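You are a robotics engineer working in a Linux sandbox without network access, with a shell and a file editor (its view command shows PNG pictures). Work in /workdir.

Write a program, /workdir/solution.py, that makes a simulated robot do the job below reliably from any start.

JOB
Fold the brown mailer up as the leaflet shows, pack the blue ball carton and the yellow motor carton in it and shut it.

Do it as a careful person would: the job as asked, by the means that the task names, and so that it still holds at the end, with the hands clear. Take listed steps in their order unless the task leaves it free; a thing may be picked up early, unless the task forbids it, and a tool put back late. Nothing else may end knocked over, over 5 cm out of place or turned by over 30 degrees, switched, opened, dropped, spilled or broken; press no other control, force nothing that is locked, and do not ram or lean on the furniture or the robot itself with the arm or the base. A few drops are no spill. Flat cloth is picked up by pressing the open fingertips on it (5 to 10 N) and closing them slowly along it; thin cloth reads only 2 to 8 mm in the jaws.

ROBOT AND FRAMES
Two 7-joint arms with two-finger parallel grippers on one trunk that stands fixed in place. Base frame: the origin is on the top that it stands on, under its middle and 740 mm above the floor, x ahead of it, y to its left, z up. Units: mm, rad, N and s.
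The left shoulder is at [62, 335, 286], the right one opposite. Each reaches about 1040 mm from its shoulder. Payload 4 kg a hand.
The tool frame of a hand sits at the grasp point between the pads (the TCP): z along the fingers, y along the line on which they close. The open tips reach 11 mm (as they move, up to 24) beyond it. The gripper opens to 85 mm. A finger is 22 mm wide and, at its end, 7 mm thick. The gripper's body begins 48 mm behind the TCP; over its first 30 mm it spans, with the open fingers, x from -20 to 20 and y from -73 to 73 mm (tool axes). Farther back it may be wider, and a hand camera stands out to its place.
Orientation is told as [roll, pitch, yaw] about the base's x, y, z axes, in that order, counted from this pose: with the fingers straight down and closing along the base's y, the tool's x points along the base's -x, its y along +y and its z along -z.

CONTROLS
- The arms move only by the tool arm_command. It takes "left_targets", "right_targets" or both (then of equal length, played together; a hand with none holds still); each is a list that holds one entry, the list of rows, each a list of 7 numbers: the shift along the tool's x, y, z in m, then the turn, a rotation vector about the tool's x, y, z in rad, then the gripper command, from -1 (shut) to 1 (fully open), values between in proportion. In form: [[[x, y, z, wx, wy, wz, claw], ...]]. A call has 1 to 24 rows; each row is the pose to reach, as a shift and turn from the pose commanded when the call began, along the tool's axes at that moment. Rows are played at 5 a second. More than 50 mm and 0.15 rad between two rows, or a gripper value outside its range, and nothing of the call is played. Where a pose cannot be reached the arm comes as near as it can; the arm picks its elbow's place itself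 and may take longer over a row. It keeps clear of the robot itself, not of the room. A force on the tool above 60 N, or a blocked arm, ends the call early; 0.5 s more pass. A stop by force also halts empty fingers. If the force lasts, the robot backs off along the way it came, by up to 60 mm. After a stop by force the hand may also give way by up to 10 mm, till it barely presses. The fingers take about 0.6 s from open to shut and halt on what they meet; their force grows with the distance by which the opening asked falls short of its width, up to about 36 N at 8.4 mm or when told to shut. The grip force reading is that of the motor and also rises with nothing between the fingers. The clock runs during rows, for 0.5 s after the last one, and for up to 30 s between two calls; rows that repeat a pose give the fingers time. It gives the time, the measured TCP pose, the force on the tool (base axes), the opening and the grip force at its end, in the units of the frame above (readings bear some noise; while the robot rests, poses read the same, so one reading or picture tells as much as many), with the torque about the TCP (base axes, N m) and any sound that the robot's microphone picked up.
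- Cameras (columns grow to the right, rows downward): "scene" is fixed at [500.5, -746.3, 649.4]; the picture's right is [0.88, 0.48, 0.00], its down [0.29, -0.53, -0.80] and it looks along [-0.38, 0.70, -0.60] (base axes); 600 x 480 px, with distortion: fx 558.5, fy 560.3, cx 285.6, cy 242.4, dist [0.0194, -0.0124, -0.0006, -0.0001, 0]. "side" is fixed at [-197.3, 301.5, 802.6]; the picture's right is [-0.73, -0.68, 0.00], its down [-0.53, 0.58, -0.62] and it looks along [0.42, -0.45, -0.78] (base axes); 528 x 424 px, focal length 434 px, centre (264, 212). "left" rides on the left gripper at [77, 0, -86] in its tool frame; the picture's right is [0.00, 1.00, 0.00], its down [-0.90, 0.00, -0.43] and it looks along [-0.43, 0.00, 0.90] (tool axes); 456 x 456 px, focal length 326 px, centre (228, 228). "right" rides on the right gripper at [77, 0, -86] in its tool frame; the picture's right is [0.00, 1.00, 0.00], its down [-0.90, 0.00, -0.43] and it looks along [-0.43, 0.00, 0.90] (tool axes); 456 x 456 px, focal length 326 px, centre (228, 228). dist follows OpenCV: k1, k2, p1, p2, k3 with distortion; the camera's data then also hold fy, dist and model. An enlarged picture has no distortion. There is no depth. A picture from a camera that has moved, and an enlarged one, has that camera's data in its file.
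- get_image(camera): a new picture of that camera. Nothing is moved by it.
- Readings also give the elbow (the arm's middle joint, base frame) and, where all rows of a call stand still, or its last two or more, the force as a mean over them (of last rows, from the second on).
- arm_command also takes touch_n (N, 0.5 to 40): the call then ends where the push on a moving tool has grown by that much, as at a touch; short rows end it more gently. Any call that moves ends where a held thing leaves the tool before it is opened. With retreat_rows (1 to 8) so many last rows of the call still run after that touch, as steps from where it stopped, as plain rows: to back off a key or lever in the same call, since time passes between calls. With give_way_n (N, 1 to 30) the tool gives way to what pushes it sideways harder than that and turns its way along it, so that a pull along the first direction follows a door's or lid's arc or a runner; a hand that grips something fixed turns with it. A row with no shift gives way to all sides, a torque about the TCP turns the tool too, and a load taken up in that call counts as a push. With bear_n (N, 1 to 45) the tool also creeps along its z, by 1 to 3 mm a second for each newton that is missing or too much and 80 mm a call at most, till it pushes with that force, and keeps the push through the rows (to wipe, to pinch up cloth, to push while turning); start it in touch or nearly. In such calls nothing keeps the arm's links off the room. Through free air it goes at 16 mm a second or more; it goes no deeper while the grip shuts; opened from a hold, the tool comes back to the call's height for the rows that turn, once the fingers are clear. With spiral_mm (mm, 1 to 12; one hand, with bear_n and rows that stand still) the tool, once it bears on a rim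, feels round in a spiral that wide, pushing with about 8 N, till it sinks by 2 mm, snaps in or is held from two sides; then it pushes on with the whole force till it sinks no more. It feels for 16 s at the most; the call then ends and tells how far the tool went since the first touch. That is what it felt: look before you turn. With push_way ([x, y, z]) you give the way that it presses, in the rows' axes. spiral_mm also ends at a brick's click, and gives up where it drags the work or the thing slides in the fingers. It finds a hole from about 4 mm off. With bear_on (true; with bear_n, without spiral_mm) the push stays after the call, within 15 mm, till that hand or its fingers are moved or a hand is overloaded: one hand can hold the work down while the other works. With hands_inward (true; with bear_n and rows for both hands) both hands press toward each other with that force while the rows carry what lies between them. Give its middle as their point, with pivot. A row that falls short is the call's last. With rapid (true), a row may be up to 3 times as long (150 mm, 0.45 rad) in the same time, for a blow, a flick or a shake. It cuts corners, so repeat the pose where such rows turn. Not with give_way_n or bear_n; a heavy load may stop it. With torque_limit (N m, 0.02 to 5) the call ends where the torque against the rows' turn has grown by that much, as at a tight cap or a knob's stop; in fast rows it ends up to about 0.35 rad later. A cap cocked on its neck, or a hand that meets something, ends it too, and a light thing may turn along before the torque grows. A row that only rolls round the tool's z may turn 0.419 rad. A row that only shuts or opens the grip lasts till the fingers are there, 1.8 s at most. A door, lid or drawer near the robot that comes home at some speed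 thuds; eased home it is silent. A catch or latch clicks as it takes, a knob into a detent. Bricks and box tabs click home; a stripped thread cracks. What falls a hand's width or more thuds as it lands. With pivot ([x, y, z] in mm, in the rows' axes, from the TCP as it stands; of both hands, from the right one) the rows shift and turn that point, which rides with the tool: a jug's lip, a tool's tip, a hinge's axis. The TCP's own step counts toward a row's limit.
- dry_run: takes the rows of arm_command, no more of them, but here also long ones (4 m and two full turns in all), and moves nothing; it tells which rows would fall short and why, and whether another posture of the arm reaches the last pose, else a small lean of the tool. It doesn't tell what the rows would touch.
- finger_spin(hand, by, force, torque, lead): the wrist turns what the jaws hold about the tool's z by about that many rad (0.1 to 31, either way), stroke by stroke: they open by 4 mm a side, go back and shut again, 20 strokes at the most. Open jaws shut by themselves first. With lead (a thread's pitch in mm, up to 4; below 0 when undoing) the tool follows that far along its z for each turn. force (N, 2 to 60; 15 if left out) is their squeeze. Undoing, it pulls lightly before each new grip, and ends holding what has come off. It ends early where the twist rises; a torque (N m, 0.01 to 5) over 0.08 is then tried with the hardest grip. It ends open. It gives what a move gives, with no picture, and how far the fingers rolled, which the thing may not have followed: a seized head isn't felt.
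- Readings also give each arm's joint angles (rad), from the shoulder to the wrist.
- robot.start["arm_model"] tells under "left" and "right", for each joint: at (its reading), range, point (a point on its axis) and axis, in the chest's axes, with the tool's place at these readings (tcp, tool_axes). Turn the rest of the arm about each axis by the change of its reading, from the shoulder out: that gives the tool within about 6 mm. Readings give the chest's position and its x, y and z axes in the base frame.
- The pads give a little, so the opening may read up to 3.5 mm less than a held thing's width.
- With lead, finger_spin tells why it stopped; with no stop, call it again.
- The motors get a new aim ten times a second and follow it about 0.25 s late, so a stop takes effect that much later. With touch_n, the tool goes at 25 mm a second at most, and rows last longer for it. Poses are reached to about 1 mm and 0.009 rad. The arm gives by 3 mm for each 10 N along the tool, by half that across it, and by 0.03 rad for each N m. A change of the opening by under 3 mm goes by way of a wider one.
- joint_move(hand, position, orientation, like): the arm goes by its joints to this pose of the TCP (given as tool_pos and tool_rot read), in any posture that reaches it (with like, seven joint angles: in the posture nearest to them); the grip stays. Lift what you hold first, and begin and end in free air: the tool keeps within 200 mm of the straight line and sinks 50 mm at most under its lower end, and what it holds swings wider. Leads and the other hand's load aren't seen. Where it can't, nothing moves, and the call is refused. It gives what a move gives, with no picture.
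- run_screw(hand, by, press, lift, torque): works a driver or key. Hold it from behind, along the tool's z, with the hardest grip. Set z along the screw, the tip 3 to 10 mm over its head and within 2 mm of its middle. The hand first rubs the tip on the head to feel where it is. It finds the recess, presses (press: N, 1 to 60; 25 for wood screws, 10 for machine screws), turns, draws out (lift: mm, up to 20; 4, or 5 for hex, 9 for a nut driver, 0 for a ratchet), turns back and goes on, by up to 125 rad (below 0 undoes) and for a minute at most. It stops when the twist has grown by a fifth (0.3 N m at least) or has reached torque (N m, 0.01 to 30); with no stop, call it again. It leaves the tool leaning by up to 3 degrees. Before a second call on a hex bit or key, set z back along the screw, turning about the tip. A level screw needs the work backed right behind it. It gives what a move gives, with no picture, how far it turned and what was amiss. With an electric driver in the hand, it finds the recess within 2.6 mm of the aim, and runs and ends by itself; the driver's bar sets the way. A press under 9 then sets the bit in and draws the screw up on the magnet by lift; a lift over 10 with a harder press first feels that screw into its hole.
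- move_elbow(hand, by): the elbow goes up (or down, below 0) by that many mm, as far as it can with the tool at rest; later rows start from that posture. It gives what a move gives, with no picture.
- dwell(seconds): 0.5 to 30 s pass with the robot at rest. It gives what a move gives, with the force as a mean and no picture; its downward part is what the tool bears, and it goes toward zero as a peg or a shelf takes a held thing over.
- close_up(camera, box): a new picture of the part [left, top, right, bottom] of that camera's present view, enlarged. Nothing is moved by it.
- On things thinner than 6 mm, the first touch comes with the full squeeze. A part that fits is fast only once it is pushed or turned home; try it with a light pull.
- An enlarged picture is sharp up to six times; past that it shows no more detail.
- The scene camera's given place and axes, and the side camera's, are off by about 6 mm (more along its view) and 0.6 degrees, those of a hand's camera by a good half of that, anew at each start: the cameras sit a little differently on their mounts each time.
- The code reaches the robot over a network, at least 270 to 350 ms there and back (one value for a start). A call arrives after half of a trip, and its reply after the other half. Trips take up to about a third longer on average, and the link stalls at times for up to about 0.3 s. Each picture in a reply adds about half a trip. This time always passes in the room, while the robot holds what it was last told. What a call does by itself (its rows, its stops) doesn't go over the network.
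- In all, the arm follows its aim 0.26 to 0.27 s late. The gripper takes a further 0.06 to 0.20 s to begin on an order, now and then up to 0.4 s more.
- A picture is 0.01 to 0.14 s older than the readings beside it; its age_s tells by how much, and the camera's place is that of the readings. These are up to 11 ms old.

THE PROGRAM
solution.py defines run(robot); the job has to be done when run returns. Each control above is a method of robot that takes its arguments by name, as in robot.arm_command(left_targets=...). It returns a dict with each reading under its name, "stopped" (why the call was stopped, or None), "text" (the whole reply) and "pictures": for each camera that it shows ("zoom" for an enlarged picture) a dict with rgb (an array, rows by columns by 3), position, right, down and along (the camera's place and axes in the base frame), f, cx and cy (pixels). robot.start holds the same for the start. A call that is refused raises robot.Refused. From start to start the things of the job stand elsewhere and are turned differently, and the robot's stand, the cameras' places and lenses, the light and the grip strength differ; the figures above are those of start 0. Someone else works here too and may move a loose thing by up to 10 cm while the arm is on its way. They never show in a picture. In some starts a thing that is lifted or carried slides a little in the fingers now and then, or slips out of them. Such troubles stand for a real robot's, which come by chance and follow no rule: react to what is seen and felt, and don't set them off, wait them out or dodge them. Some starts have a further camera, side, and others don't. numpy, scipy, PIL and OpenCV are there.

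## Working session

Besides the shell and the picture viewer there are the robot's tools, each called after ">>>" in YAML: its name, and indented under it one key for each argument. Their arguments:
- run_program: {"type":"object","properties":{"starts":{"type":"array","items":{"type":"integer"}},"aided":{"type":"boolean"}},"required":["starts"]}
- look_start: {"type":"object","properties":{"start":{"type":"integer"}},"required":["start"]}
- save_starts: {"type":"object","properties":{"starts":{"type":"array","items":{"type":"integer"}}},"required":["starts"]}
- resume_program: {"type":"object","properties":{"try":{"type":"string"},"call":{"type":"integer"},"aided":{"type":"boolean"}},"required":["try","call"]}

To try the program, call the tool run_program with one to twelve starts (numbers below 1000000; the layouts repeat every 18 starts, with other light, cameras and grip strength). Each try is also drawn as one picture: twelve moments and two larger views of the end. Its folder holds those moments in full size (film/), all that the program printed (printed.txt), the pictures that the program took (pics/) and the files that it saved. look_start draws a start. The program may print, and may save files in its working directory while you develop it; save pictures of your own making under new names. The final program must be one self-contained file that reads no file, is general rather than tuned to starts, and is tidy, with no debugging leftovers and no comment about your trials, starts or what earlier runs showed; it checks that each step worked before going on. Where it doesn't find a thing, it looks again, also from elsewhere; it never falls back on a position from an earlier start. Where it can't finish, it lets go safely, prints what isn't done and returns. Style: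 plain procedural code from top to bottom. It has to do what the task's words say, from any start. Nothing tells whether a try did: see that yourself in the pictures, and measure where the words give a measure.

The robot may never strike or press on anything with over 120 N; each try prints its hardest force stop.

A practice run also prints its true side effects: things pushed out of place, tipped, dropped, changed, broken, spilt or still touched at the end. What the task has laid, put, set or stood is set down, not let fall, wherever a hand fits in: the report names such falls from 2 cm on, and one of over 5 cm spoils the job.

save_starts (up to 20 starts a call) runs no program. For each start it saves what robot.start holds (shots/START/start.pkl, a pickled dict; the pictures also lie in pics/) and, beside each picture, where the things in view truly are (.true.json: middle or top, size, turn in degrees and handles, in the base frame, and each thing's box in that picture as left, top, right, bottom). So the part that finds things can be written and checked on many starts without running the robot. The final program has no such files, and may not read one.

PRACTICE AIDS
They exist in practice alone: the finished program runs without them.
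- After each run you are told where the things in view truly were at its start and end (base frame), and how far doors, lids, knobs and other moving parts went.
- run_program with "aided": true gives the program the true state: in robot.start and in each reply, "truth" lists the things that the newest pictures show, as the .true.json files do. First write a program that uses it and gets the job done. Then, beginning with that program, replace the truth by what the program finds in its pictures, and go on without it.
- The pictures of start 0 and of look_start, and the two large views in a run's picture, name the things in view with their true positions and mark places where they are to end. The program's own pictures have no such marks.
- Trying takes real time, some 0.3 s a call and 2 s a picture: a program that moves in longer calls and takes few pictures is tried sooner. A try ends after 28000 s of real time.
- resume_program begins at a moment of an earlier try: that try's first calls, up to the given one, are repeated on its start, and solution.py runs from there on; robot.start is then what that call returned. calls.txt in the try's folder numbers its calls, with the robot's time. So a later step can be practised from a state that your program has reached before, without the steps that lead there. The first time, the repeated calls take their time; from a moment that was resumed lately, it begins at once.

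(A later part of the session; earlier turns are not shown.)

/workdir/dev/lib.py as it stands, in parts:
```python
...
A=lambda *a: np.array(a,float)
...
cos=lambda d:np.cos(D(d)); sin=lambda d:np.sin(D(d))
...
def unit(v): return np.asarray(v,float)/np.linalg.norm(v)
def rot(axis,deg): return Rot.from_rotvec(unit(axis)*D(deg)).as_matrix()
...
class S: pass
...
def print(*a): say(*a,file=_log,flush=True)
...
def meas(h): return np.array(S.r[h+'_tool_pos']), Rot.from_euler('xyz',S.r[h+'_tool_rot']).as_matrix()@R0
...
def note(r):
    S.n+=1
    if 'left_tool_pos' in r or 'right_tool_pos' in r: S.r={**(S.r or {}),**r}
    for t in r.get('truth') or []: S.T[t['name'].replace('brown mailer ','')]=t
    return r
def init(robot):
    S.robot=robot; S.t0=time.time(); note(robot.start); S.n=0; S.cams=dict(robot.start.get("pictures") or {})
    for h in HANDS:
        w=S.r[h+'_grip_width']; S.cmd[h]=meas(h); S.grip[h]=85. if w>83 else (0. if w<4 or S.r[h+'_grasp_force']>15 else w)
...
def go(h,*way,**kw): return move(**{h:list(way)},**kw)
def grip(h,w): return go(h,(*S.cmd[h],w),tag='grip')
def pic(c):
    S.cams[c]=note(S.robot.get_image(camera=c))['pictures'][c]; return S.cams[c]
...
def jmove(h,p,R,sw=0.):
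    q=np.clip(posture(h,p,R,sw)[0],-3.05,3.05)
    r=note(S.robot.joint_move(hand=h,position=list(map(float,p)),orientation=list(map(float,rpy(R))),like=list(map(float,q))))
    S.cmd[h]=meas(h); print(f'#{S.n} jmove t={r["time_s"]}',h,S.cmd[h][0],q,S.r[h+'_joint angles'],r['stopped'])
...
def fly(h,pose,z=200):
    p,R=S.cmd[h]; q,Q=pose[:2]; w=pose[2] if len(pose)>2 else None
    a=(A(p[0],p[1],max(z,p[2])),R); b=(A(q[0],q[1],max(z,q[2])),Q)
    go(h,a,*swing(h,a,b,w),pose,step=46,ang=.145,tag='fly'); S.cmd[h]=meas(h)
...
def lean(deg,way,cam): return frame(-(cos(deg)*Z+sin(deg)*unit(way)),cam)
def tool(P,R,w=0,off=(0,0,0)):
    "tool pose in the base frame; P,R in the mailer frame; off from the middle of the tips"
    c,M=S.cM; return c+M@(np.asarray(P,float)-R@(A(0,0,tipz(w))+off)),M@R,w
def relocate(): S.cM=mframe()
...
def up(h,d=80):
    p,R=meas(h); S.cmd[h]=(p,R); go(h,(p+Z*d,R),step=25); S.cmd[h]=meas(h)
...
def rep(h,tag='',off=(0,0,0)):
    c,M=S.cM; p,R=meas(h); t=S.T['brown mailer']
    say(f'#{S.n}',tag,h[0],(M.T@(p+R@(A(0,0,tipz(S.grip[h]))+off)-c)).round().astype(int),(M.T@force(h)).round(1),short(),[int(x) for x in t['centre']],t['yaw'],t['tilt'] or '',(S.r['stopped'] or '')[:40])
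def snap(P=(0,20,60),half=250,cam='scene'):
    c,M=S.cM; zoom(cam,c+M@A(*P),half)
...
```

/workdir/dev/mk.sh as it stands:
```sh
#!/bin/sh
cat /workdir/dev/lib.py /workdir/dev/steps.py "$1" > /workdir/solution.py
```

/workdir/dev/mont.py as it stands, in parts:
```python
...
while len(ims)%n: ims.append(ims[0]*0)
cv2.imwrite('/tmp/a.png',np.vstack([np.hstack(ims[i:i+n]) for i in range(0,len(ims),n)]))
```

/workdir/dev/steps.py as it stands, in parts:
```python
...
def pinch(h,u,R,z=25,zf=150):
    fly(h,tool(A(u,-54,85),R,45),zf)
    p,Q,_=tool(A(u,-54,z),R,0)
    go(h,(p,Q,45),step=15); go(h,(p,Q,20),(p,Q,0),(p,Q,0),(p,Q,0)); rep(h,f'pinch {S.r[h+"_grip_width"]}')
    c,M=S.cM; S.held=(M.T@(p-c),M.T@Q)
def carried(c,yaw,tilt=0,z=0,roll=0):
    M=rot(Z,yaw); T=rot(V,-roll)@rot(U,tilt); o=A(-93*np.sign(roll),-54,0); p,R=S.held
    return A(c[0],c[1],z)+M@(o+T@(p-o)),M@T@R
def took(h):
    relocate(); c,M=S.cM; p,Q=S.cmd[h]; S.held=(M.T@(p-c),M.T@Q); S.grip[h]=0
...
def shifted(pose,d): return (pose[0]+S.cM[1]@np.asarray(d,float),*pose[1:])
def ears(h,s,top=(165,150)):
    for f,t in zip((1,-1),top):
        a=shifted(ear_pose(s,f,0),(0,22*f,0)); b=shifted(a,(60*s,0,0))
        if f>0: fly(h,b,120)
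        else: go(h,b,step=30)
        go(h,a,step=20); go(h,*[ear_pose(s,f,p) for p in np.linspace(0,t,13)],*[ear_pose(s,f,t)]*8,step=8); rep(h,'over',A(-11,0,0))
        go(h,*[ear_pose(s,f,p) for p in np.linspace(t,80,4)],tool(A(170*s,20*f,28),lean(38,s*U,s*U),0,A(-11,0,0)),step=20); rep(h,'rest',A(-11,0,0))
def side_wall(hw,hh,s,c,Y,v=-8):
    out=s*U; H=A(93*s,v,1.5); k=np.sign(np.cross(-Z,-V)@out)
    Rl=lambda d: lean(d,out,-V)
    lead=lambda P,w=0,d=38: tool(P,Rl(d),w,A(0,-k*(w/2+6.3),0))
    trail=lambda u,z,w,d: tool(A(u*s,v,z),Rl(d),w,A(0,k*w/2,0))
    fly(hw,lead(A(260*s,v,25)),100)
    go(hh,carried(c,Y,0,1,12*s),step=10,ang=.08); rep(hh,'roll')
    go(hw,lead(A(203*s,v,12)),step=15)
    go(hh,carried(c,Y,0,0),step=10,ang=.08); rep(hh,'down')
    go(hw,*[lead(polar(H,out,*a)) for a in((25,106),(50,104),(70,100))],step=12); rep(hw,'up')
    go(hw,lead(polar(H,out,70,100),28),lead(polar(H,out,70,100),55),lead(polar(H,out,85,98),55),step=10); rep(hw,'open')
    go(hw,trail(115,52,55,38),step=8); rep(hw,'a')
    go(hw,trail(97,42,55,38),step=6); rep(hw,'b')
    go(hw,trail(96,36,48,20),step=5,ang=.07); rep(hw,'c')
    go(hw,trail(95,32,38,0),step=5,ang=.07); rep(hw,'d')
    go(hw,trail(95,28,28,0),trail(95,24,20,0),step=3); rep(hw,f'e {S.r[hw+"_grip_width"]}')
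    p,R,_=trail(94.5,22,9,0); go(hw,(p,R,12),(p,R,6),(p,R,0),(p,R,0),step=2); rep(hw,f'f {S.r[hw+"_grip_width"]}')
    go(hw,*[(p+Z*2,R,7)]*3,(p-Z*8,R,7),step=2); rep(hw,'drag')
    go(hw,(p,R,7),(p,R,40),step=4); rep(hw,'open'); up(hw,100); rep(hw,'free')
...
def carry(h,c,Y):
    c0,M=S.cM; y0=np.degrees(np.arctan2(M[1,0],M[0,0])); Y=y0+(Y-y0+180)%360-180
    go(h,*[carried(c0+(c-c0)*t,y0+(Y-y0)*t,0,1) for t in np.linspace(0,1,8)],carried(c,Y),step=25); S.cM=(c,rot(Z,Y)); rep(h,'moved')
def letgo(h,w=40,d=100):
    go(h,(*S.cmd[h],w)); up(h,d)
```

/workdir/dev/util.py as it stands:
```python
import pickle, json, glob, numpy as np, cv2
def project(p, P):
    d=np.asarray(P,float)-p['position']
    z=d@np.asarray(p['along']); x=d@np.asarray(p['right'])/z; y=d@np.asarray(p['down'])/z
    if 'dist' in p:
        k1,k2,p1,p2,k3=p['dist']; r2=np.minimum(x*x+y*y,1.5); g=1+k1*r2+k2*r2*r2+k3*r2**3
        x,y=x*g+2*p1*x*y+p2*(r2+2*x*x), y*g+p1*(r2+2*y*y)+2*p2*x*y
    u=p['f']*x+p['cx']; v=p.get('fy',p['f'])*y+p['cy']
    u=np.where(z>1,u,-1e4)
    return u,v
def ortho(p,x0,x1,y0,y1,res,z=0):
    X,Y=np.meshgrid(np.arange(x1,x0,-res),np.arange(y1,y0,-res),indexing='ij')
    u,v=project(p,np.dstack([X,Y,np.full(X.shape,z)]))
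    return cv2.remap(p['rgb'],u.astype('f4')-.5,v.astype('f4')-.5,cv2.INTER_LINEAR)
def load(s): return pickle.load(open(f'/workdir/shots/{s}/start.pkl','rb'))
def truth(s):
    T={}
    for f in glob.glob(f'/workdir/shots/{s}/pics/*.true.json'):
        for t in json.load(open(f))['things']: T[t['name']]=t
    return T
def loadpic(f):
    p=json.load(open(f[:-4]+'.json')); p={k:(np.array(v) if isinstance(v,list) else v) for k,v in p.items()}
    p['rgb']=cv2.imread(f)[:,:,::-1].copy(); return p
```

View /workdir/runs/027_start8/film.png

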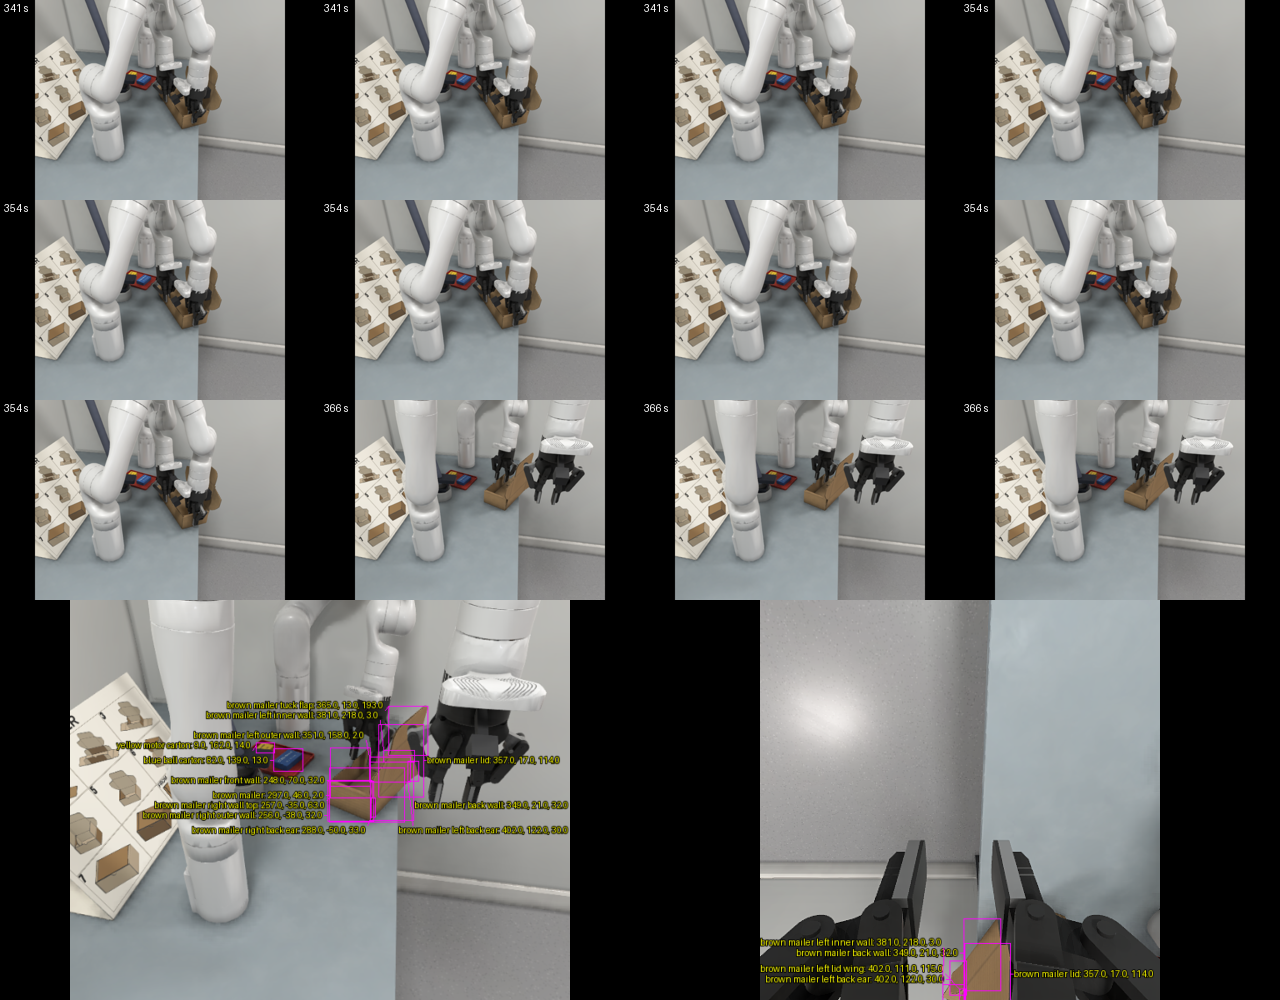

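```bash
cd /workdir; cat > /tmp/m.py <<'E'
import sys; sys.path.insert(0,'dev')
from util import *
ims=[]
for s in range(18):
    st=load(s); im=cv2.resize(st['pictures']['scene']['rgb'][:,:,::-1],(400,320),interpolation=cv2.INTER_AREA).copy()
    cv2.putText(im,str(s),(5,25),0,.9,(0,0,255),2); ims.append(im)
cv2.imwrite('/tmp/a.png',np.vstack([np.hstack(ims[i:i+3]) for i in (0,3,6)]))
cv2.imwrite('/tmp/b.png',np.vstack([np.hstack(ims[i:i+3]) for i in (9,12,15)]))
for s in range(18):
    st=load(s); print(s,list(st['pictures']),np.round(st['pictures']['scene']['position']),np.round(st['left_tool_pos']),np.round(st['right_tool_pos']),np.round(st['left_elbow']),np.round(st['right_elbow']))
E
python3 /tmp/m.py
```

```text
0 ['scene', 'right', 'left', 'side'] [ 500. -746.  649.] [540.  56. 296.] [ 373. -269.  329.] [299. 259. 620.] [ 175. -512.  644.]
1 ['scene', 'right', 'left', 'side'] [ 1254. -1399.  1412.] [467. 434. 303.] [373. -51. 312.] [217. 254. 669.] [ 154. -272.  689.]
2 ['scene', 'right', 'left', 'side'] [ 355. -274.  752.] [ 62. 677. 268.] [375.  33. 291.] [ 62. 384. 702.] [ 176. -201.  670.]
3 ['scene', 'right', 'left', 'side'] [ 1459. -1195.  1515.] [530. 276. 270.] [ 499. -216.  260.] [257. 418. 648.] [ 273. -423.  637.]
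4 ['scene', 'right', 'left', 'side'] [-518.  -70. 1156.] [468. 277. 288.] [373. -50. 341.] [218. 454. 656.] [ 155. -269.  691.]
5 ['scene', 'right', 'left', 'side'] [ 396. -380.  606.] [ 62. 676. 252.] [375.  36. 273.] [ 62. 392. 703.] [ 183. -197.  667.]
6 ['scene', 'right', 'left', 'side'] [ 500. -186. 1063.] [451.  90. 275.] [ 508. -297.  262.] [227. 295. 669.] [ 250. -459.  640.]
7 ['scene', 'right', 'left', 'side'] [ 260. -418.  609.] [ 62. 676. 305.] [375.  26. 262.] [ 58. 376. 704.] [ 182. -205.  668.]
8 ['scene', 'right', 'left', 'side'] [ 297. -832.  628.] [460.  20. 246.] [ 416. -350.  269.] [230. 210. 654.] [ 169. -175.  661.]
9 ['scene', 'right', 'left', 'side'] [-360.  639.  824.] [ 62. 676. 299.] [450.  91. 262.] [ 61. 376. 703.] [ 234. -134.  615.]
10 ['scene', 'right', 'left', 'side'] [  40. -210.  928.] [ 62. 677. 338.] [375.  36. 258.] [ 58. 367. 708.] [ 187. -194.  667.]
11 ['scene', 'right', 'left', 'side'] [-782.  764. 1015.] [540. -58. 293.] [  62. -676.  278.] [310. 158. 576.] [  57. -385.  702.]
12 ['scene', 'right', 'left', 'side'] [-246.  258.  881.] [543.  15. 303.] [ 372. -271.  323.] [306. 222. 608.] [ 175. -516.  644.]
13 ['scene', 'right', 'left', 'side'] [-360. -336.  793.] [448. 105. 285.] [ 412. -204.  338.] [225. 309. 676.] [ 157. -387.  693.]
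14 ['scene', 'right', 'left', 'side'] [ 168. -804.  704.] [542.  41. 330.] [ 506. -387.  298.] [293. 234. 624.] [ 241. -220.  648.]
15 ['scene', 'right', 'left', 'side'] [-176.  282.  793.] [452. -83. 277.] [ 471. -488.  250.] [226. 130. 618.] [ 240. -305.  666.]
16 ['scene', 'right', 'left', 'side'] [-189.  342.  864.] [464. 283. 265.] [ 425. -176.  301.] [184. 378. 686.] [ 181. -360.  685.]
17 ['scene', 'right', 'left', 'side'] [ 483. -631.  812.] [473. 267. 242.] [ 435. -150.  323.] [216. 409. 667.] [ 194. -346.  685.]
```

View /tmp/a.png

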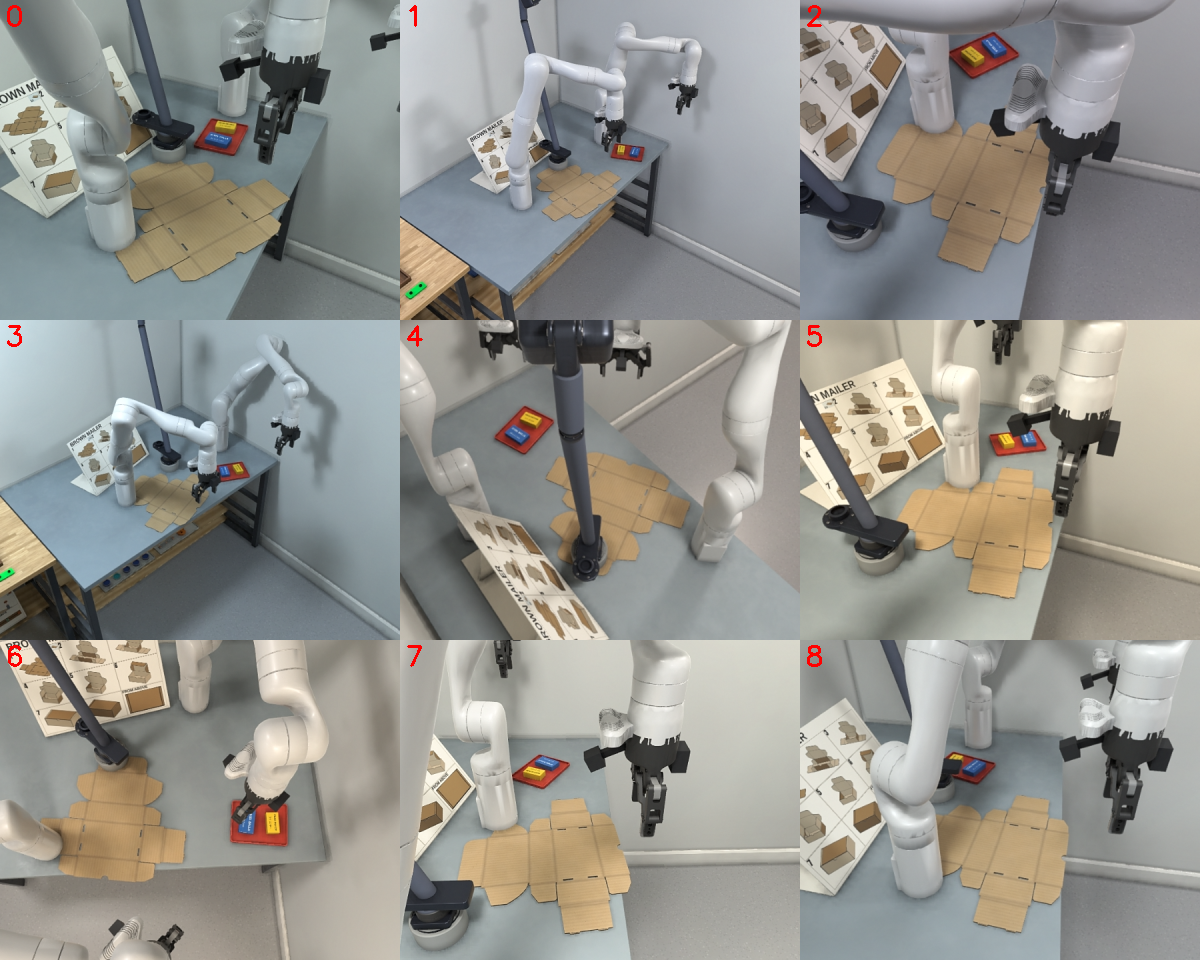

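View /tmp/b.png

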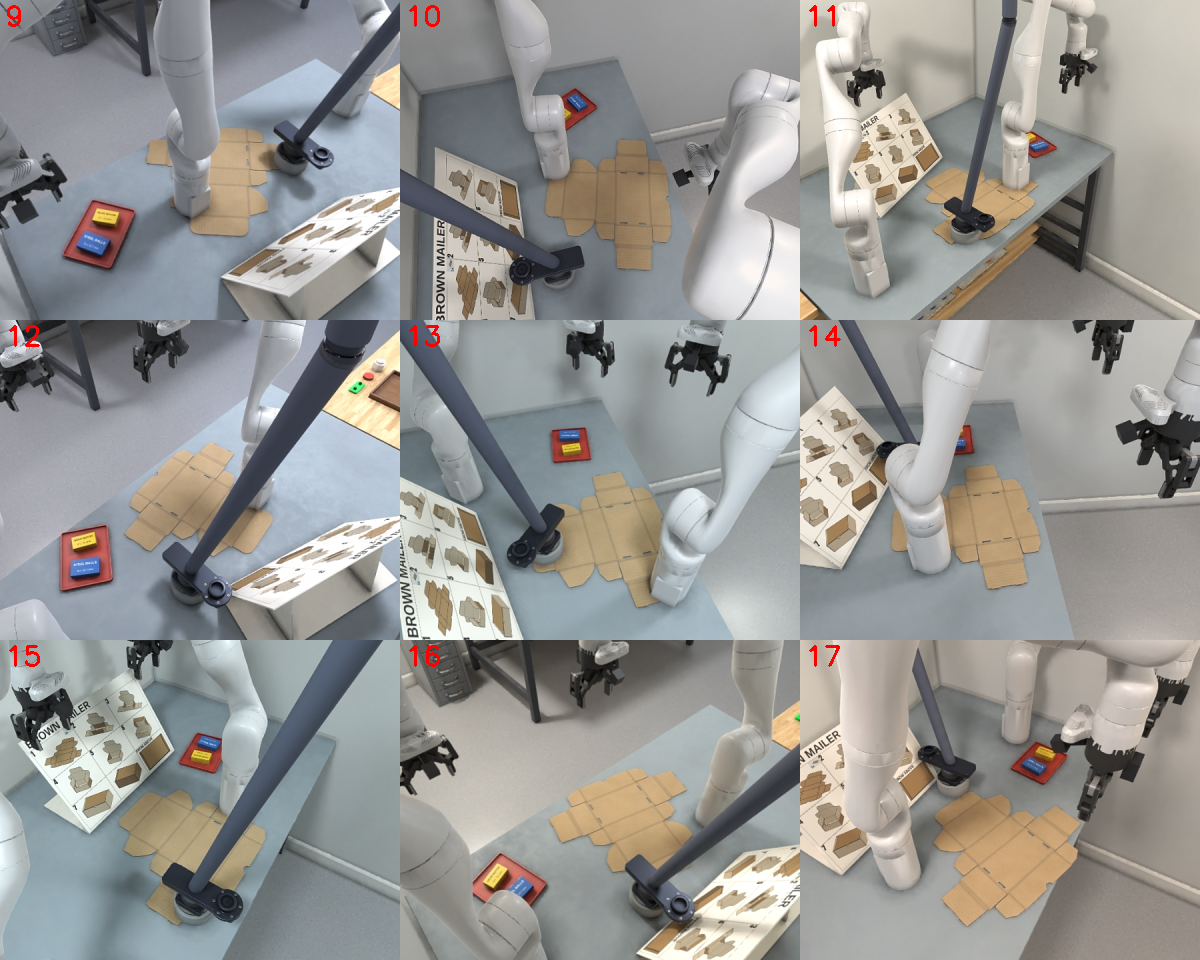

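```bash
cd /workdir
cat > /tmp/sw.py <<'E'
import re,sys,numpy as np
def Rz(a): c,s=np.cos(a),np.sin(a); return np.array([[c,-s,0],[s,c,0],[0,0,1]])
def Ry(a): c,s=np.cos(a),np.sin(a); return np.array([[c,0,s],[0,1,0],[-s,0,c]])
last={}
for run in sys.argv[1:]:
  for l in open(f'/workdir/runs/{run}/log.txt'):
    m=re.match(r'#(\d+) \[(.*?)\] rt=\d+ t=(\S+) (\w+) pos \[(.*?)\].* q \[(.*?)\]',l)
    if not m: continue
    h=m[4]; g=1 if h=='left' else -1; q=np.array(eval(m[6])); Sh=np.array([60,330*g,286.])
    F=Rz(-g*q[0])@Ry(q[1]); E=Sh+421*F[:,2]; F=F@Rz(g*q[2])@Ry(q[3]); W=E+314.4*F[:,2]
    e=(W-Sh)/np.linalg.norm(W-Sh); top=np.array([0,0,1])-e*e[2]; top/=np.linalg.norm(top); side=g*np.cross(top,e)
    sw=np.degrees(np.arctan2((E-Sh)@side,(E-Sh)@top))
    if abs(sw-last.get(h,999))>6:
        print(run[:3],m[1],m[2],m[3],h,'sw',round(sw),'E',E.round(),'W',W.round(),'d',round(np.linalg.norm(W-Sh)),q.round(1)); last[h]=sw
E
python3 /tmp/sw.py 017_start8 020_start8 023_start8 024_start8 026_start8 027_start8; grep jmove runs/01[5-7]*/log.txt | cut -c1-200
```

```text
017 2  82.5 right sw 1 E [ 280. -299.  643.] W [ 533. -251.  462.] d 511 [ 0.1  0.6 -0.   1.6 -0.1  1.6 -0.2]
017 4  86.0 left sw 11 E [130.  73. 612.] W [ 105. -191.  443.] d 546 [ 1.3  0.7 -0.3  1.5  0.7  1.1  1.3]
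017 6 fly 92.2 left sw 3 E [182.  67. 591.] W [ 270. -174.  409.] d 559 [ 1.1  0.8 -0.1  1.4  0.2  0.9  0.3]
020 2  109.6 left sw -6 E [109. 105. 639.] W [196. -47. 378.] d 411 [ 1.4  0.6  0.2  2.  -1.   0.3 -1.7]
020 7  117.4 left sw -28 E [  2.   9. 552.] W [ 159. -188.  364.] d 533 [ 1.8  0.9  0.6  1.5 -0.6  0.8 -2.3]
020 11 fly 125.7 left sw 25 E [352. 248. 578.] W [320. 100. 302.] d 347 [ 0.3  0.8 -0.6  2.2 -0.2  0.  -0.3]
023 2  253.7 left sw 19 E [243. 298. 664.] W [324.  98. 435.] d 382 [ 0.2  0.5 -0.7  2.1 -0.3  0.4 -0.3]
023 4 fly 260.6 left sw 26 E [269. 171. 615.] W [240. -57. 400.] d 441 [ 0.6  0.7 -0.7  1.9  0.6  0.6  0.2]
023 8  269.9 left sw 4 E [164. 132. 643.] W [191.  14. 353.] d 349 [ 1.1  0.6 -0.1  2.2  0.5  0.2 -0.6]
023 11  280.4 right sw 9 E [ 346. -365.  593.] W [ 341. -314.  283.] d 281 [-0.1  0.8 -0.2  2.4 -1.8  0.5  0.1]
023 13  286.0 right sw 0 E [ 370. -375.  567.] W [ 509. -394.  286.] d 454 [-0.1  0.8 -0.   1.8 -0.6  1.  -0.4]
023 20 fly 304.6 right sw -19 E [ 396. -347.  539.] W [ 529. -481.  288.] d 492 [-0.1  0.9  0.4  1.7 -0.7  1.3 -1.7]
023 21  306.2 left sw -11 E [ 78. 115. 648.] W [154.  76. 345.] d 277 [ 1.5  0.5  0.4  2.4  0.5 -0.2 -0.7]
023 23  309.5 left sw 4 E [166. 136. 644.] W [188.  18. 354.] d 344 [ 1.1  0.6 -0.1  2.2  0.6  0.2 -0.7]
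023 26  316.8 right sw -12 E [ 314. -267.  615.] W [ 436. -332.  333.] d 379 [ 0.2  0.7  0.3  2.1 -0.9  1.1 -1.8]
023 29  322.6 right sw -19 E [ 168. -133.  642.] W [ 327. -144.  371.] d 336 [ 1.1  0.6  0.6  2.2 -0.7  0.5 -2.6]
024 2  304.3 right sw 6 E [ 407. -159.  452.] W [644. -11. 307.] d 666 [ 0.5  1.2 -0.1  0.9  0.1  1.8 -0. ]
024 8 fly 320.7 right sw -21 E [ 398. -340.  536.] W [ 524. -486.  288.] d 489 [-0.   0.9  0.5  1.7 -0.8  1.3 -1.7]
024 9  322.2 left sw -11 E [ 79. 117. 649.] W [155.  77. 347.] d 277 [ 1.5  0.5  0.4  2.4  0.6 -0.2 -0.7]
024 11  325.5 left sw 5 E [167. 137. 644.] W [187.  18. 354.] d 343 [ 1.1  0.6 -0.2  2.2  0.6  0.2 -0.8]
024 14  332.7 right sw -15 E [ 315. -256.  612.] W [ 437. -332.  332.] d 380 [ 0.3  0.7  0.4  2.1 -0.9  1.1 -1.8]
027 3 fly 359.4 right sw -5 E [  96. -310.  705.] W [ 393. -354.  611.] d 466 [ 0.5  0.1  0.6  1.8 -0.1  1.3 -1.4]
027 4  363.4 left sw 33 E [334. 373. 603.] W [315. 188. 350.] d 299 [-0.2  0.7 -0.9  2.4  0.9  0.4  0.5]
runs/015_start8/log.txt:#2 jmove t=8.8 right [ 391.8 -238.1  273.7] [ 0.27  0.13  0.    1.83 -0.    1.18 -0.36] [0.335, 0.126, 0.077, 1.836, -0.01, 1.18, -0.34] None
runs/015_start8/log.txt:#4 jmove t=14.3 left [ 224.6 -193.7  261.5] [ 1.33  0.56 -0.3   1.37  0.62  1.26  1.45] [1.318, 0.565, -0.312, 1.356, 0.632, 1.271, 1.447] None
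```

```bash
cd /workdir; cat > /tmp/o.py <<'E'
import sys; sys.path.insert(0,'dev')
from util import *
ims=[]
res=5
for s in range(18):
    st=load(s); P=st['pictures']
    im=ortho(P['scene'],-500,700,-1000,1000,res)[:,:,::-1].copy()
    o2=ortho(P['side'],-500,700,-1000,1000,res)[:,:,::-1]
    m=im.sum(2)==0; im[m]=o2[m]
    for y in range(-1000,1001,200): cv2.line(im,(int((1000-y)/res),0),(int((1000-y)/res),6),(0,0,255),1); cv2.putText(im,str(y//100),(int((1000-y)/res)-4,16),0,.33,(0,0,255),1)
    for x in range(-400,700,200): cv2.line(im,(0,int((700-x)/res)),(6,int((700-x)/res)),(0,0,255),1)
    for y in (330,-330,0): cv2.circle(im,(int((1000-y)/res),int((700-60*(y!=0))/res)),9,(0,255,0),1)
    cv2.putText(im,str(s),(370,230),0,.6,(0,0,255),2); ims.append(im)
cv2.imwrite('/tmp/a.png',np.vstack([np.hstack(ims[i:i+3]) for i in range(0,18,3)]))
E
python3 /tmp/o.py
```

```text
(no output)
```

View /tmp/a.png

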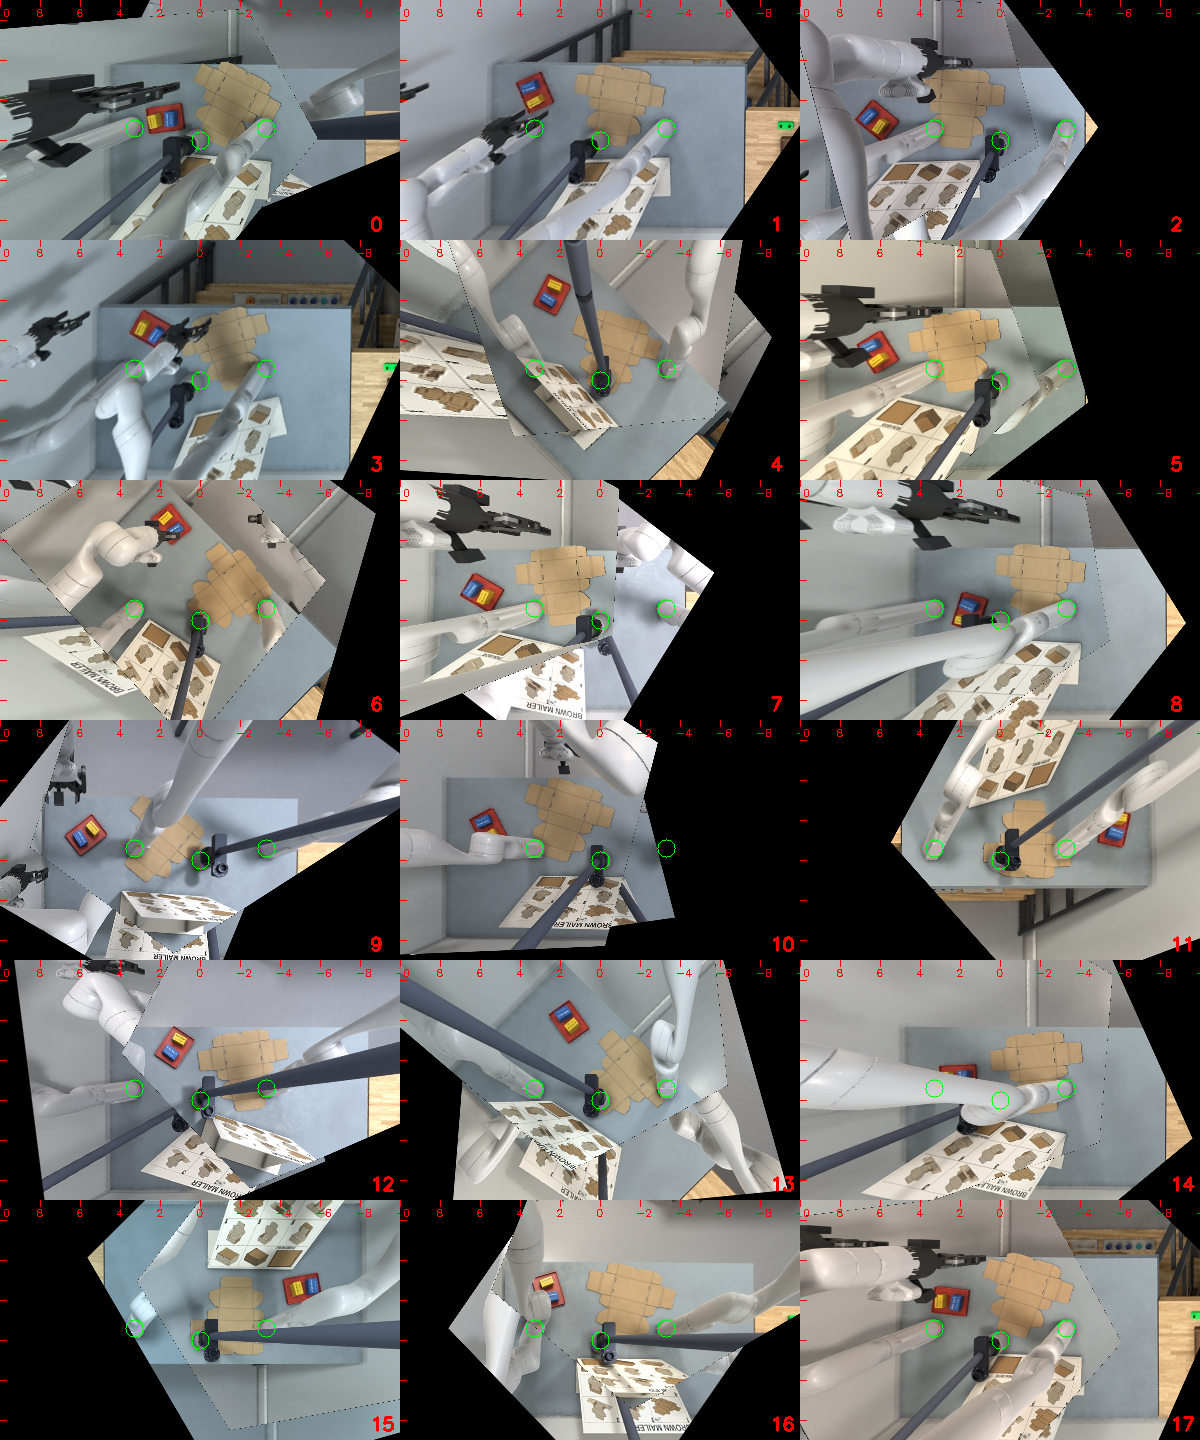

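```bash
cd /workdir
python3 - <<'E'
import re
s=open('dev/steps.py').read()
s=s.replace("fly(hw,lead(A(260*s,v,25)),100)","fly(hw,lead(A(238*s,v,25),0,25),100)")
s=s.replace("""    go(h,*[carried(c0+(c-c0)*t,y0+(Y-y0)*t,0,1) for t in np.linspace(0,1,8)],carried(c,Y),step=25); S.cM=(c,rot(Z,Y)); rep(h,'moved')""",
"""    n=int(max(np.linalg.norm(c-c0)/80,abs(Y-y0)/25))+1
    for i in range(n):
        go(h,*[carried(c0+(c-c0)*t,y0+(Y-y0)*t,0,1) for t in np.linspace(i/n,(i+1)/n,4)],step=25); elbow(h)
    go(h,carried(c,Y)); S.cM=(c,rot(Z,Y)); rep(h,'moved')""")
s+='''
def swivel(h):
    p,R=meas(h); Sh=A(60,330*SIDE[h],286); e=unit(p-R[:,2]*309.5-Sh); top=unit(Z-e*e[2]); d=np.array(S.r[h+'_elbow'])-Sh
    return np.degrees(np.arctan2(d@np.cross(top,e)*SIDE[h],d@top))
def elbow(h):
    a=swivel(h)
    if abs(a)>10:
        t=S.r['time_s']; r=note(S.robot.move_elbow(hand=h,by=100)); say('  elbow',h,round(a),round(swivel(h)),round(r['time_s']-t,1),r['stopped'] or '')
def jfly(h,pose,z=200,sw=0):
    p,R=S.cmd[h]
    if p[2]<z: go(h,(A(p[0],p[1],z),R),step=45)
    jmove(h,A(*pose[0][:2],max(z+50,pose[0][2])),pose[1],sw); go(h,pose,step=45)
'''
open('dev/steps.py','w').write(s)
E
cat > dev/e9.py <<'E'
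def run(robot):
    init(robot); pic('scene'); took('left'); up('right',150)
    fly('right',(A(400,-380,300),lean(0,U,U)),250)
    c=A(305,-50,0); Y=-108; carry('left',c,Y); letgo('left',40,200); relocate()
    jmove('left',A(480,200,270),lean(20,U,U)); grip('left',0)
    R=lean(6,U,-U); jmove('right',*tool(A(62,-54,250),R,0)[:2]); pinch('right',62,R)
    ears('left',-1); snap(); elbow('left')
    side_wall('left','right',-1,S.cM[0],S.T['brown mailer']['yaw']); letgo('right',40,150); rep('right','end'); snap()
E
sh dev/mk.sh dev/e9.py
```

```text
(no output)
```

>>> resume_program:
  try: "026_start8"
  call: 115
  aided: true

```text
start 8: the program crashed; ended at 418 s after 22 calls; force stops 0; side effects: spares mailer front is still touched; picture: runs/028_start8/film.png
truly, at the start (base frame, mm): brown mailer middle [260.0, -197.0, 2.0], turned 85.0 degrees; blue ball carton middle [82.0, 139.0, 13.0], turned 67.0 degrees; brown mailer inside top [256.0, -197.0, 3.0], turned 85.0 degrees; yellow motor carton middle [9.0, 162.0, 14.0], turned 77.0 degrees; brown mailer left front ear middle [333.0, -318.0, 2.0], turned to -0.0 degrees (shut 90.0, open 0.0); brown mailer right front ear middle [353.0, -91.0, 2.0], turned to -0.0 degrees (shut 90.0, open 0.0); brown mailer right inner wall middle [276.0, -7.0, 2.0], turned to -0.0 degrees (shut 90.0, open 0.0); brown mailer front wall middle [344.0, -205.0, 2.0], turned to -0.0 degrees (shut 90.0, open 0.0); brown mailer right wall top middle [274.0, -40.0, 2.0], turned to -0.0 degrees (shut 90.0, open 0.0); brown mailer left outer wall middle [249.0, -321.0, 2.0], turned to 0.0 degrees (shut 90.0, open 0.0); brown mailer left wall top middle [246.0, -355.0, 2.0], turned to -0.0 degrees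 (shut 90.0, open 0.0); brown mailer left inner wall middle [243.0, -388.0, 2.0], turned to -0.0 degrees (shut 90.0, open 0.0); brown mailer right outer wall middle [271.0, -74.0, 2.0], turned to 0.0 degrees (shut 90.0, open 0.0); brown mailer left back ear middle [167.0, -303.0, 2.0], turned to 0.0 degrees (shut 90.0, open 0.0); brown mailer right back ear middle [187.0, -77.0, 2.0], turned to 0.0 degrees (shut 90.0, open 0.0); brown mailer back wall middle [176.0, -190.0, 2.0], turned to -0.0 degrees (shut 90.0, open 0.0)
truly, at the end (base frame, mm): brown mailer middle [305.0, -50.0, 2.0], turned -108.0 degrees; blue ball carton middle [82.0, 139.0, 13.0], turned 67.0 degrees; brown mailer inside top [308.0, -51.0, 3.0], turned -108.0 degrees; yellow motor carton middle [9.0, 162.0, 14.0], turned 77.0 degrees; brown mailer right front ear middle [248.0, -126.0, 31.0], turned to 89.5 degrees (shut 90.0, open 0.0); brown mailer left inner wall middle [364.0, 132.0, 3.0], turned to 0.7 degrees (shut 90.0, open 0.0); brown mailer right inner wall middle [278.0, -132.0, 34.0], turned to 101.5 degrees (shut 90.0, open 0.0); brown mailer right wall top middle [276.0, -136.0, 63.0], turned to 77.7 degrees (shut 90.0, open 0.0); brown mailer right outer wall middle [275.0, -139.0, 32.0], turned to 89.7 degrees (shut 90.0, open 0.0); brown mailer left wall top middle [354.0, 100.0, 2.0], turned to 1.1 degrees (shut 90.0, open 0.0); brown mailer front wall middle [253.0, -33.0, 32.0], turned to 90.0 degrees (shut 90.0, open 0.0); brown mailer left front ear middle [288.0, 75.0, 31.0], turned to -0.6 degrees (shut 90.0, open 0.0); brown mailer left outer wall middle [343.0, 68.0, 2.0], turned to 0.2 degrees (shut 90.0, open 0.0); brown mailer right back ear middle [309.0,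 -146.0, 33.0], turned to 89.4 degrees (shut 90.0, open 0.0); brown mailer left back ear middle [365.0, 26.0, 33.0], turned to 86.3 degrees (shut 90.0, open 0.0); brown mailer back wall middle [359.0, -68.0, 32.0], turned to 83.3 degrees (shut 90.0, open 0.0)
truly, parts that move: brown mailer left front ear turns from 90 (shut) to 0 (open) degrees: -0 at the start, -0.6 to -0 on the way, -0.6 at the end; brown mailer right front ear turns from 90 (shut) to 0 (open) degrees: -0 at the start, -0 to 89.5 on the way, 89.5 at the end; brown mailer right inner wall turns from 90 (shut) to 0 (open) degrees: -0 at the start, -0 to 101.5 on the way, 101.5 at the end; brown mailer front wall turns from 90 (shut) to 0 (open) degrees: -0 at the start, -0 to 90 on the way, 90 at the end; brown mailer right wall top turns from 90 (shut) to 0 (open) degrees: -0 at the start, -0 to 77.7 on the way, 77.7 at the end; brown mailer left outer wall turns from 90 (shut) to 0 (open) degrees: 0 at the start, 0 to 0.7 on the way, 0.2 at the end; brown mailer left wall top turns from 90 (shut) to 0 (open) degrees: -0 at the start, -0 to 1.2 on the way, 1.1 at the end; brown mailer left inner wall turns from 90 (shut) to 0 (open) degrees: -0 at the start, -0 to 0.7 on the way, 0.7 at the end
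  elbow left 16 10 1.9 
  elbow left 22 13 2.3 
#8 moved l [-60 -55  29] [-0.4  0.1  0.6] +inner=102 +outer=90 +wall top=78 +fe=90 front=90 back=83 [304, -50, 3] -108.0 1 
#16 pinch 2.8 r [ 63 -53  27] [0.3 0.3 0.5] +inner=102 +outer=90 +wall top=78 +fe=90 front=90 back=83 [305, -50, 2] -108.0  
#20 over l [-59  40  29] [ 0.4 -1.2 -0.9] +inner=102 +outer=90 +wall top=78 +fe=90 front=90 back=83 [305, -51, 2] -109.0  
#21 rest l [-169   21   28] [0. 0. 0.] +inner=102 +outer=90 +wall top=78 +fe=90 front=90 back=83 [304, -50, 2] -108.0  
SHORT 22  left [ 40. -23.  -0.] 0.05 [-0.024, 0.74, -0.012, 2.295, -1.157, 0.691, -0.15] stopped in row 4 (left hand): the arm was blocked (upper arm on something outside); the commanded pose is now the measured one
Traceback (most recent call last):
  File "solution.py", line 236, in run
    ears('left',-1); snap(); elbow('left')
    ~~~~^^^^^^^^^^^
  File "solution.py", line 177, in ears
    else: go(h,b,step=30)
          ~~^^^^^^^^^^^^^
  File "solution.py", line 70, in go
    def go(h,*way,**kw): return move(**{h:list(way)},**kw)
                                ~~~~^^^^^^^^^^^^^^^^^^^^^^
  File "solution.py", line 67, in move
    if bad: raise RuntimeError('fell short '+str(extra)[:300])
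            ^^^^^^^^^^^^^^^^^^^^^^^^^^^^^^^^^^^^^^^^^^^^^^^^^^
RuntimeError: fell short ['the left upper arm leant on something, up to 32 N', 'stops so far: 1']
```

View /workdir/runs/028_start8/film.png

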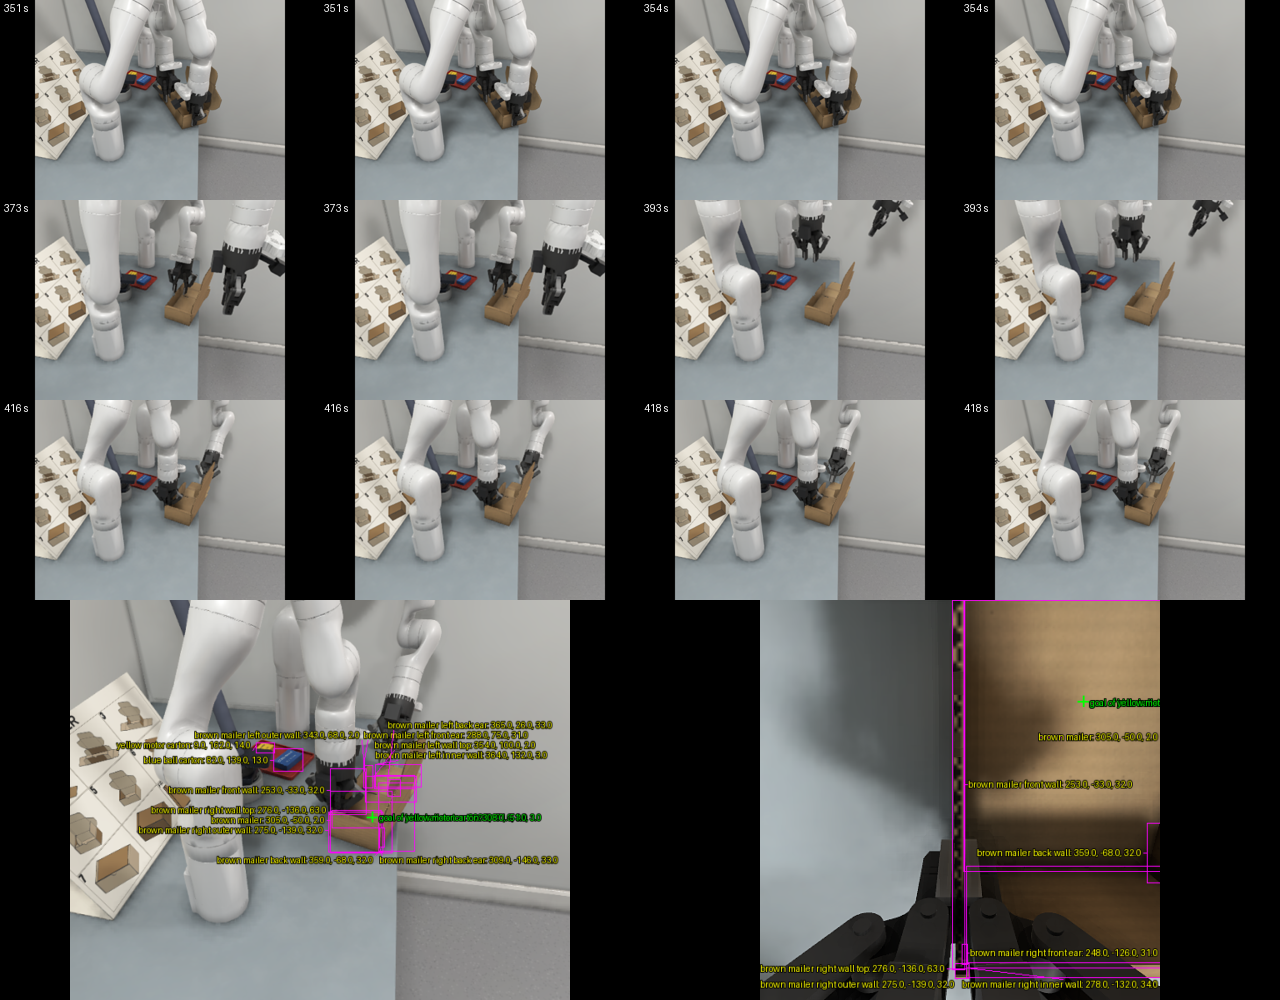

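```bash
cd /workdir; tail -8 runs/028_start8/log.txt | cut -c1-330; ls runs/028_start8/film runs/028_start8/pics; python3 /tmp/sw.py 028_start8
```

```text
#16 [] rt=38 t=399.4 right pos [232.8 -96.1  51.1] err [ 0.1 -1.4  2.2] 0.005 F [ 0.2 -0.4  0.5] w 2.8 q [-2.044, -0.473, -2.761, 2.438, -0.935, 0.272, 1.396] stop 
#17 [fly] rt=43 t=402.8 left pos [449.  122.7  38.9] err [-0.5  2.8 -1.3] 0.007 F [0.  1.1 0.2] w 0.1 q [0.075, 0.859, 0.014, 1.798, -0.826, 0.934, -0.581] stop 
#18 [] rt=45 t=404.5 left pos [430.8  61.4  40. ] err [-0.1 -1.5 -0.2] 0.004 F [ 0.5  0.3 -0.1] w 0.1 q [0.182, 0.843, -0.035, 1.838, -0.899, 0.836, -0.634] stop 
#19 [] rt=54 t=410.2 left pos [352.9  15.5  41.2] err [-0.2 -1.   1. ] 0.010 F [-0.2  0.9  0. ] w 0.1 q [0.449, 0.733, -0.108, 2.452, -2.546, 0.648, 0.148] stop 
#20 [] rt=57 t=412.7 left pos [352.9  15.5  41.2] err [-0.2 -1.   1. ] 0.010 F [-1.3  0.  -0.9] w 0.1 q [0.449, 0.733, -0.108, 2.452, -2.546, 0.649, 0.148] stop 
#21 [] rt=61 t=415.8 left pos [383.1 127.   40.2] err [ 0.3 -0.8  0. ] 0.004 F [0. 0. 0.] w 0.1 q [0.005, 0.778, -0.066, 2.086, -0.981, 0.737, -0.419] stop 
#22 [] rt=64 t=418.2 left pos [326.7 150.   40.1] err [ 40.5 -23.   -0.1] 0.054 F [ 0.3 -0.2  0.5] w 0.1 q [-0.024, 0.74, -0.012, 2.295, -1.157, 0.691, -0.15] stop stopped in row 4 (left hand): the arm was blocked (upper arm on someth
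     ['the left upper arm leant on something, up to 32 N', 'stops so far: 1']
runs/028_start8/film:
00_351s.png
01_351s.png
02_354s.png
03_354s.png
04_373s.png
05_373s.png
06_393s.png
07_393s.png
08_416s.png
09_416s.png
10_418s.png
11_418s.png

runs/028_start8/pics:
163_scene.json
163_scene.png
028 2  356.5 right sw -15 E [  82. -224.  693.] W [ 330. -164.  509.] d 388 [ 1.4  0.3  1.   2.1 -0.3  0.9 -2.9]
028 3 fly 361.9 right sw -9 E [ 104. -293.  703.] W [ 390. -383.  611.] d 466 [ 0.7  0.1  1.   1.8 -0.1  1.3  0.3]
028 4  364.2 left sw 14 E [245. 194. 639.] W [239.  64. 352.] d 327 [ 0.6  0.6 -0.5  2.3  0.8  0.2 -0.3]
028 6  368.5 left sw 21 E [298. 248. 623.] W [298.  90. 351.] d 344 [ 0.3  0.6 -0.6  2.2  0.6  0.3  0.5]
028 8  371.9 left sw 13 E [266. 222. 637.] W [297.  93. 352.] d 341 [ 0.5  0.6 -0.4  2.2  0.1  0.3  1. ]
028 10  376.1 left sw 7 E [126. 311. 701.] W [299.  93. 555.] d 431 [ 0.3  0.2 -0.6  1.9 -0.1  1.   1.1]
028 12 grip 382.5 left sw 0 E [289. 275. 635.] W [586. 202. 561.] d 607 [ 0.2  0.6 -0.   1.2 -0.1  1.7 -0.2]
```

```bash
cd /workdir
python3 - <<'E'
s=open('dev/steps.py').read()
s=s.replace("def ears(h,s,top=(165,150)):\n    for f,t in zip((1,-1),top):","def ears(h,s,top=((1,165),(-1,150))):\n    for f,t in top:")
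s=s.replace("if f>0: fly(h,b,120)","if f==top[0][0]: fly(h,b,120)")
open('dev/steps.py','w').write(s)
E
cat > dev/e9.py <<'E'
def run(robot):
    init(robot); pic('scene'); took('right'); S.grip['left']=0
    go('left',(A(520,80,150),S.cmd['left'][1]))
    c=A(290,-90,0); Y=-150; carry('right',c,Y); relocate()
    ears('left',-1,((-1,150),)); snap(); elbow('left')
    side_wall('left','right',-1,S.cM[0],S.T['brown mailer']['yaw']); pic('scene'); rep('right','end'); snap()
E
sh dev/mk.sh dev/e9.py; sed -n 1,400p runs/028_start8/calls.txt | tail -8
```

```text
130 397.2 s arm_command
131 399.4 s arm_command
132 402.8 s arm_command
133 404.5 s arm_command
134 410.2 s arm_command
135 412.7 s arm_command
136 415.8 s arm_command
137 418.2 s arm_command
```

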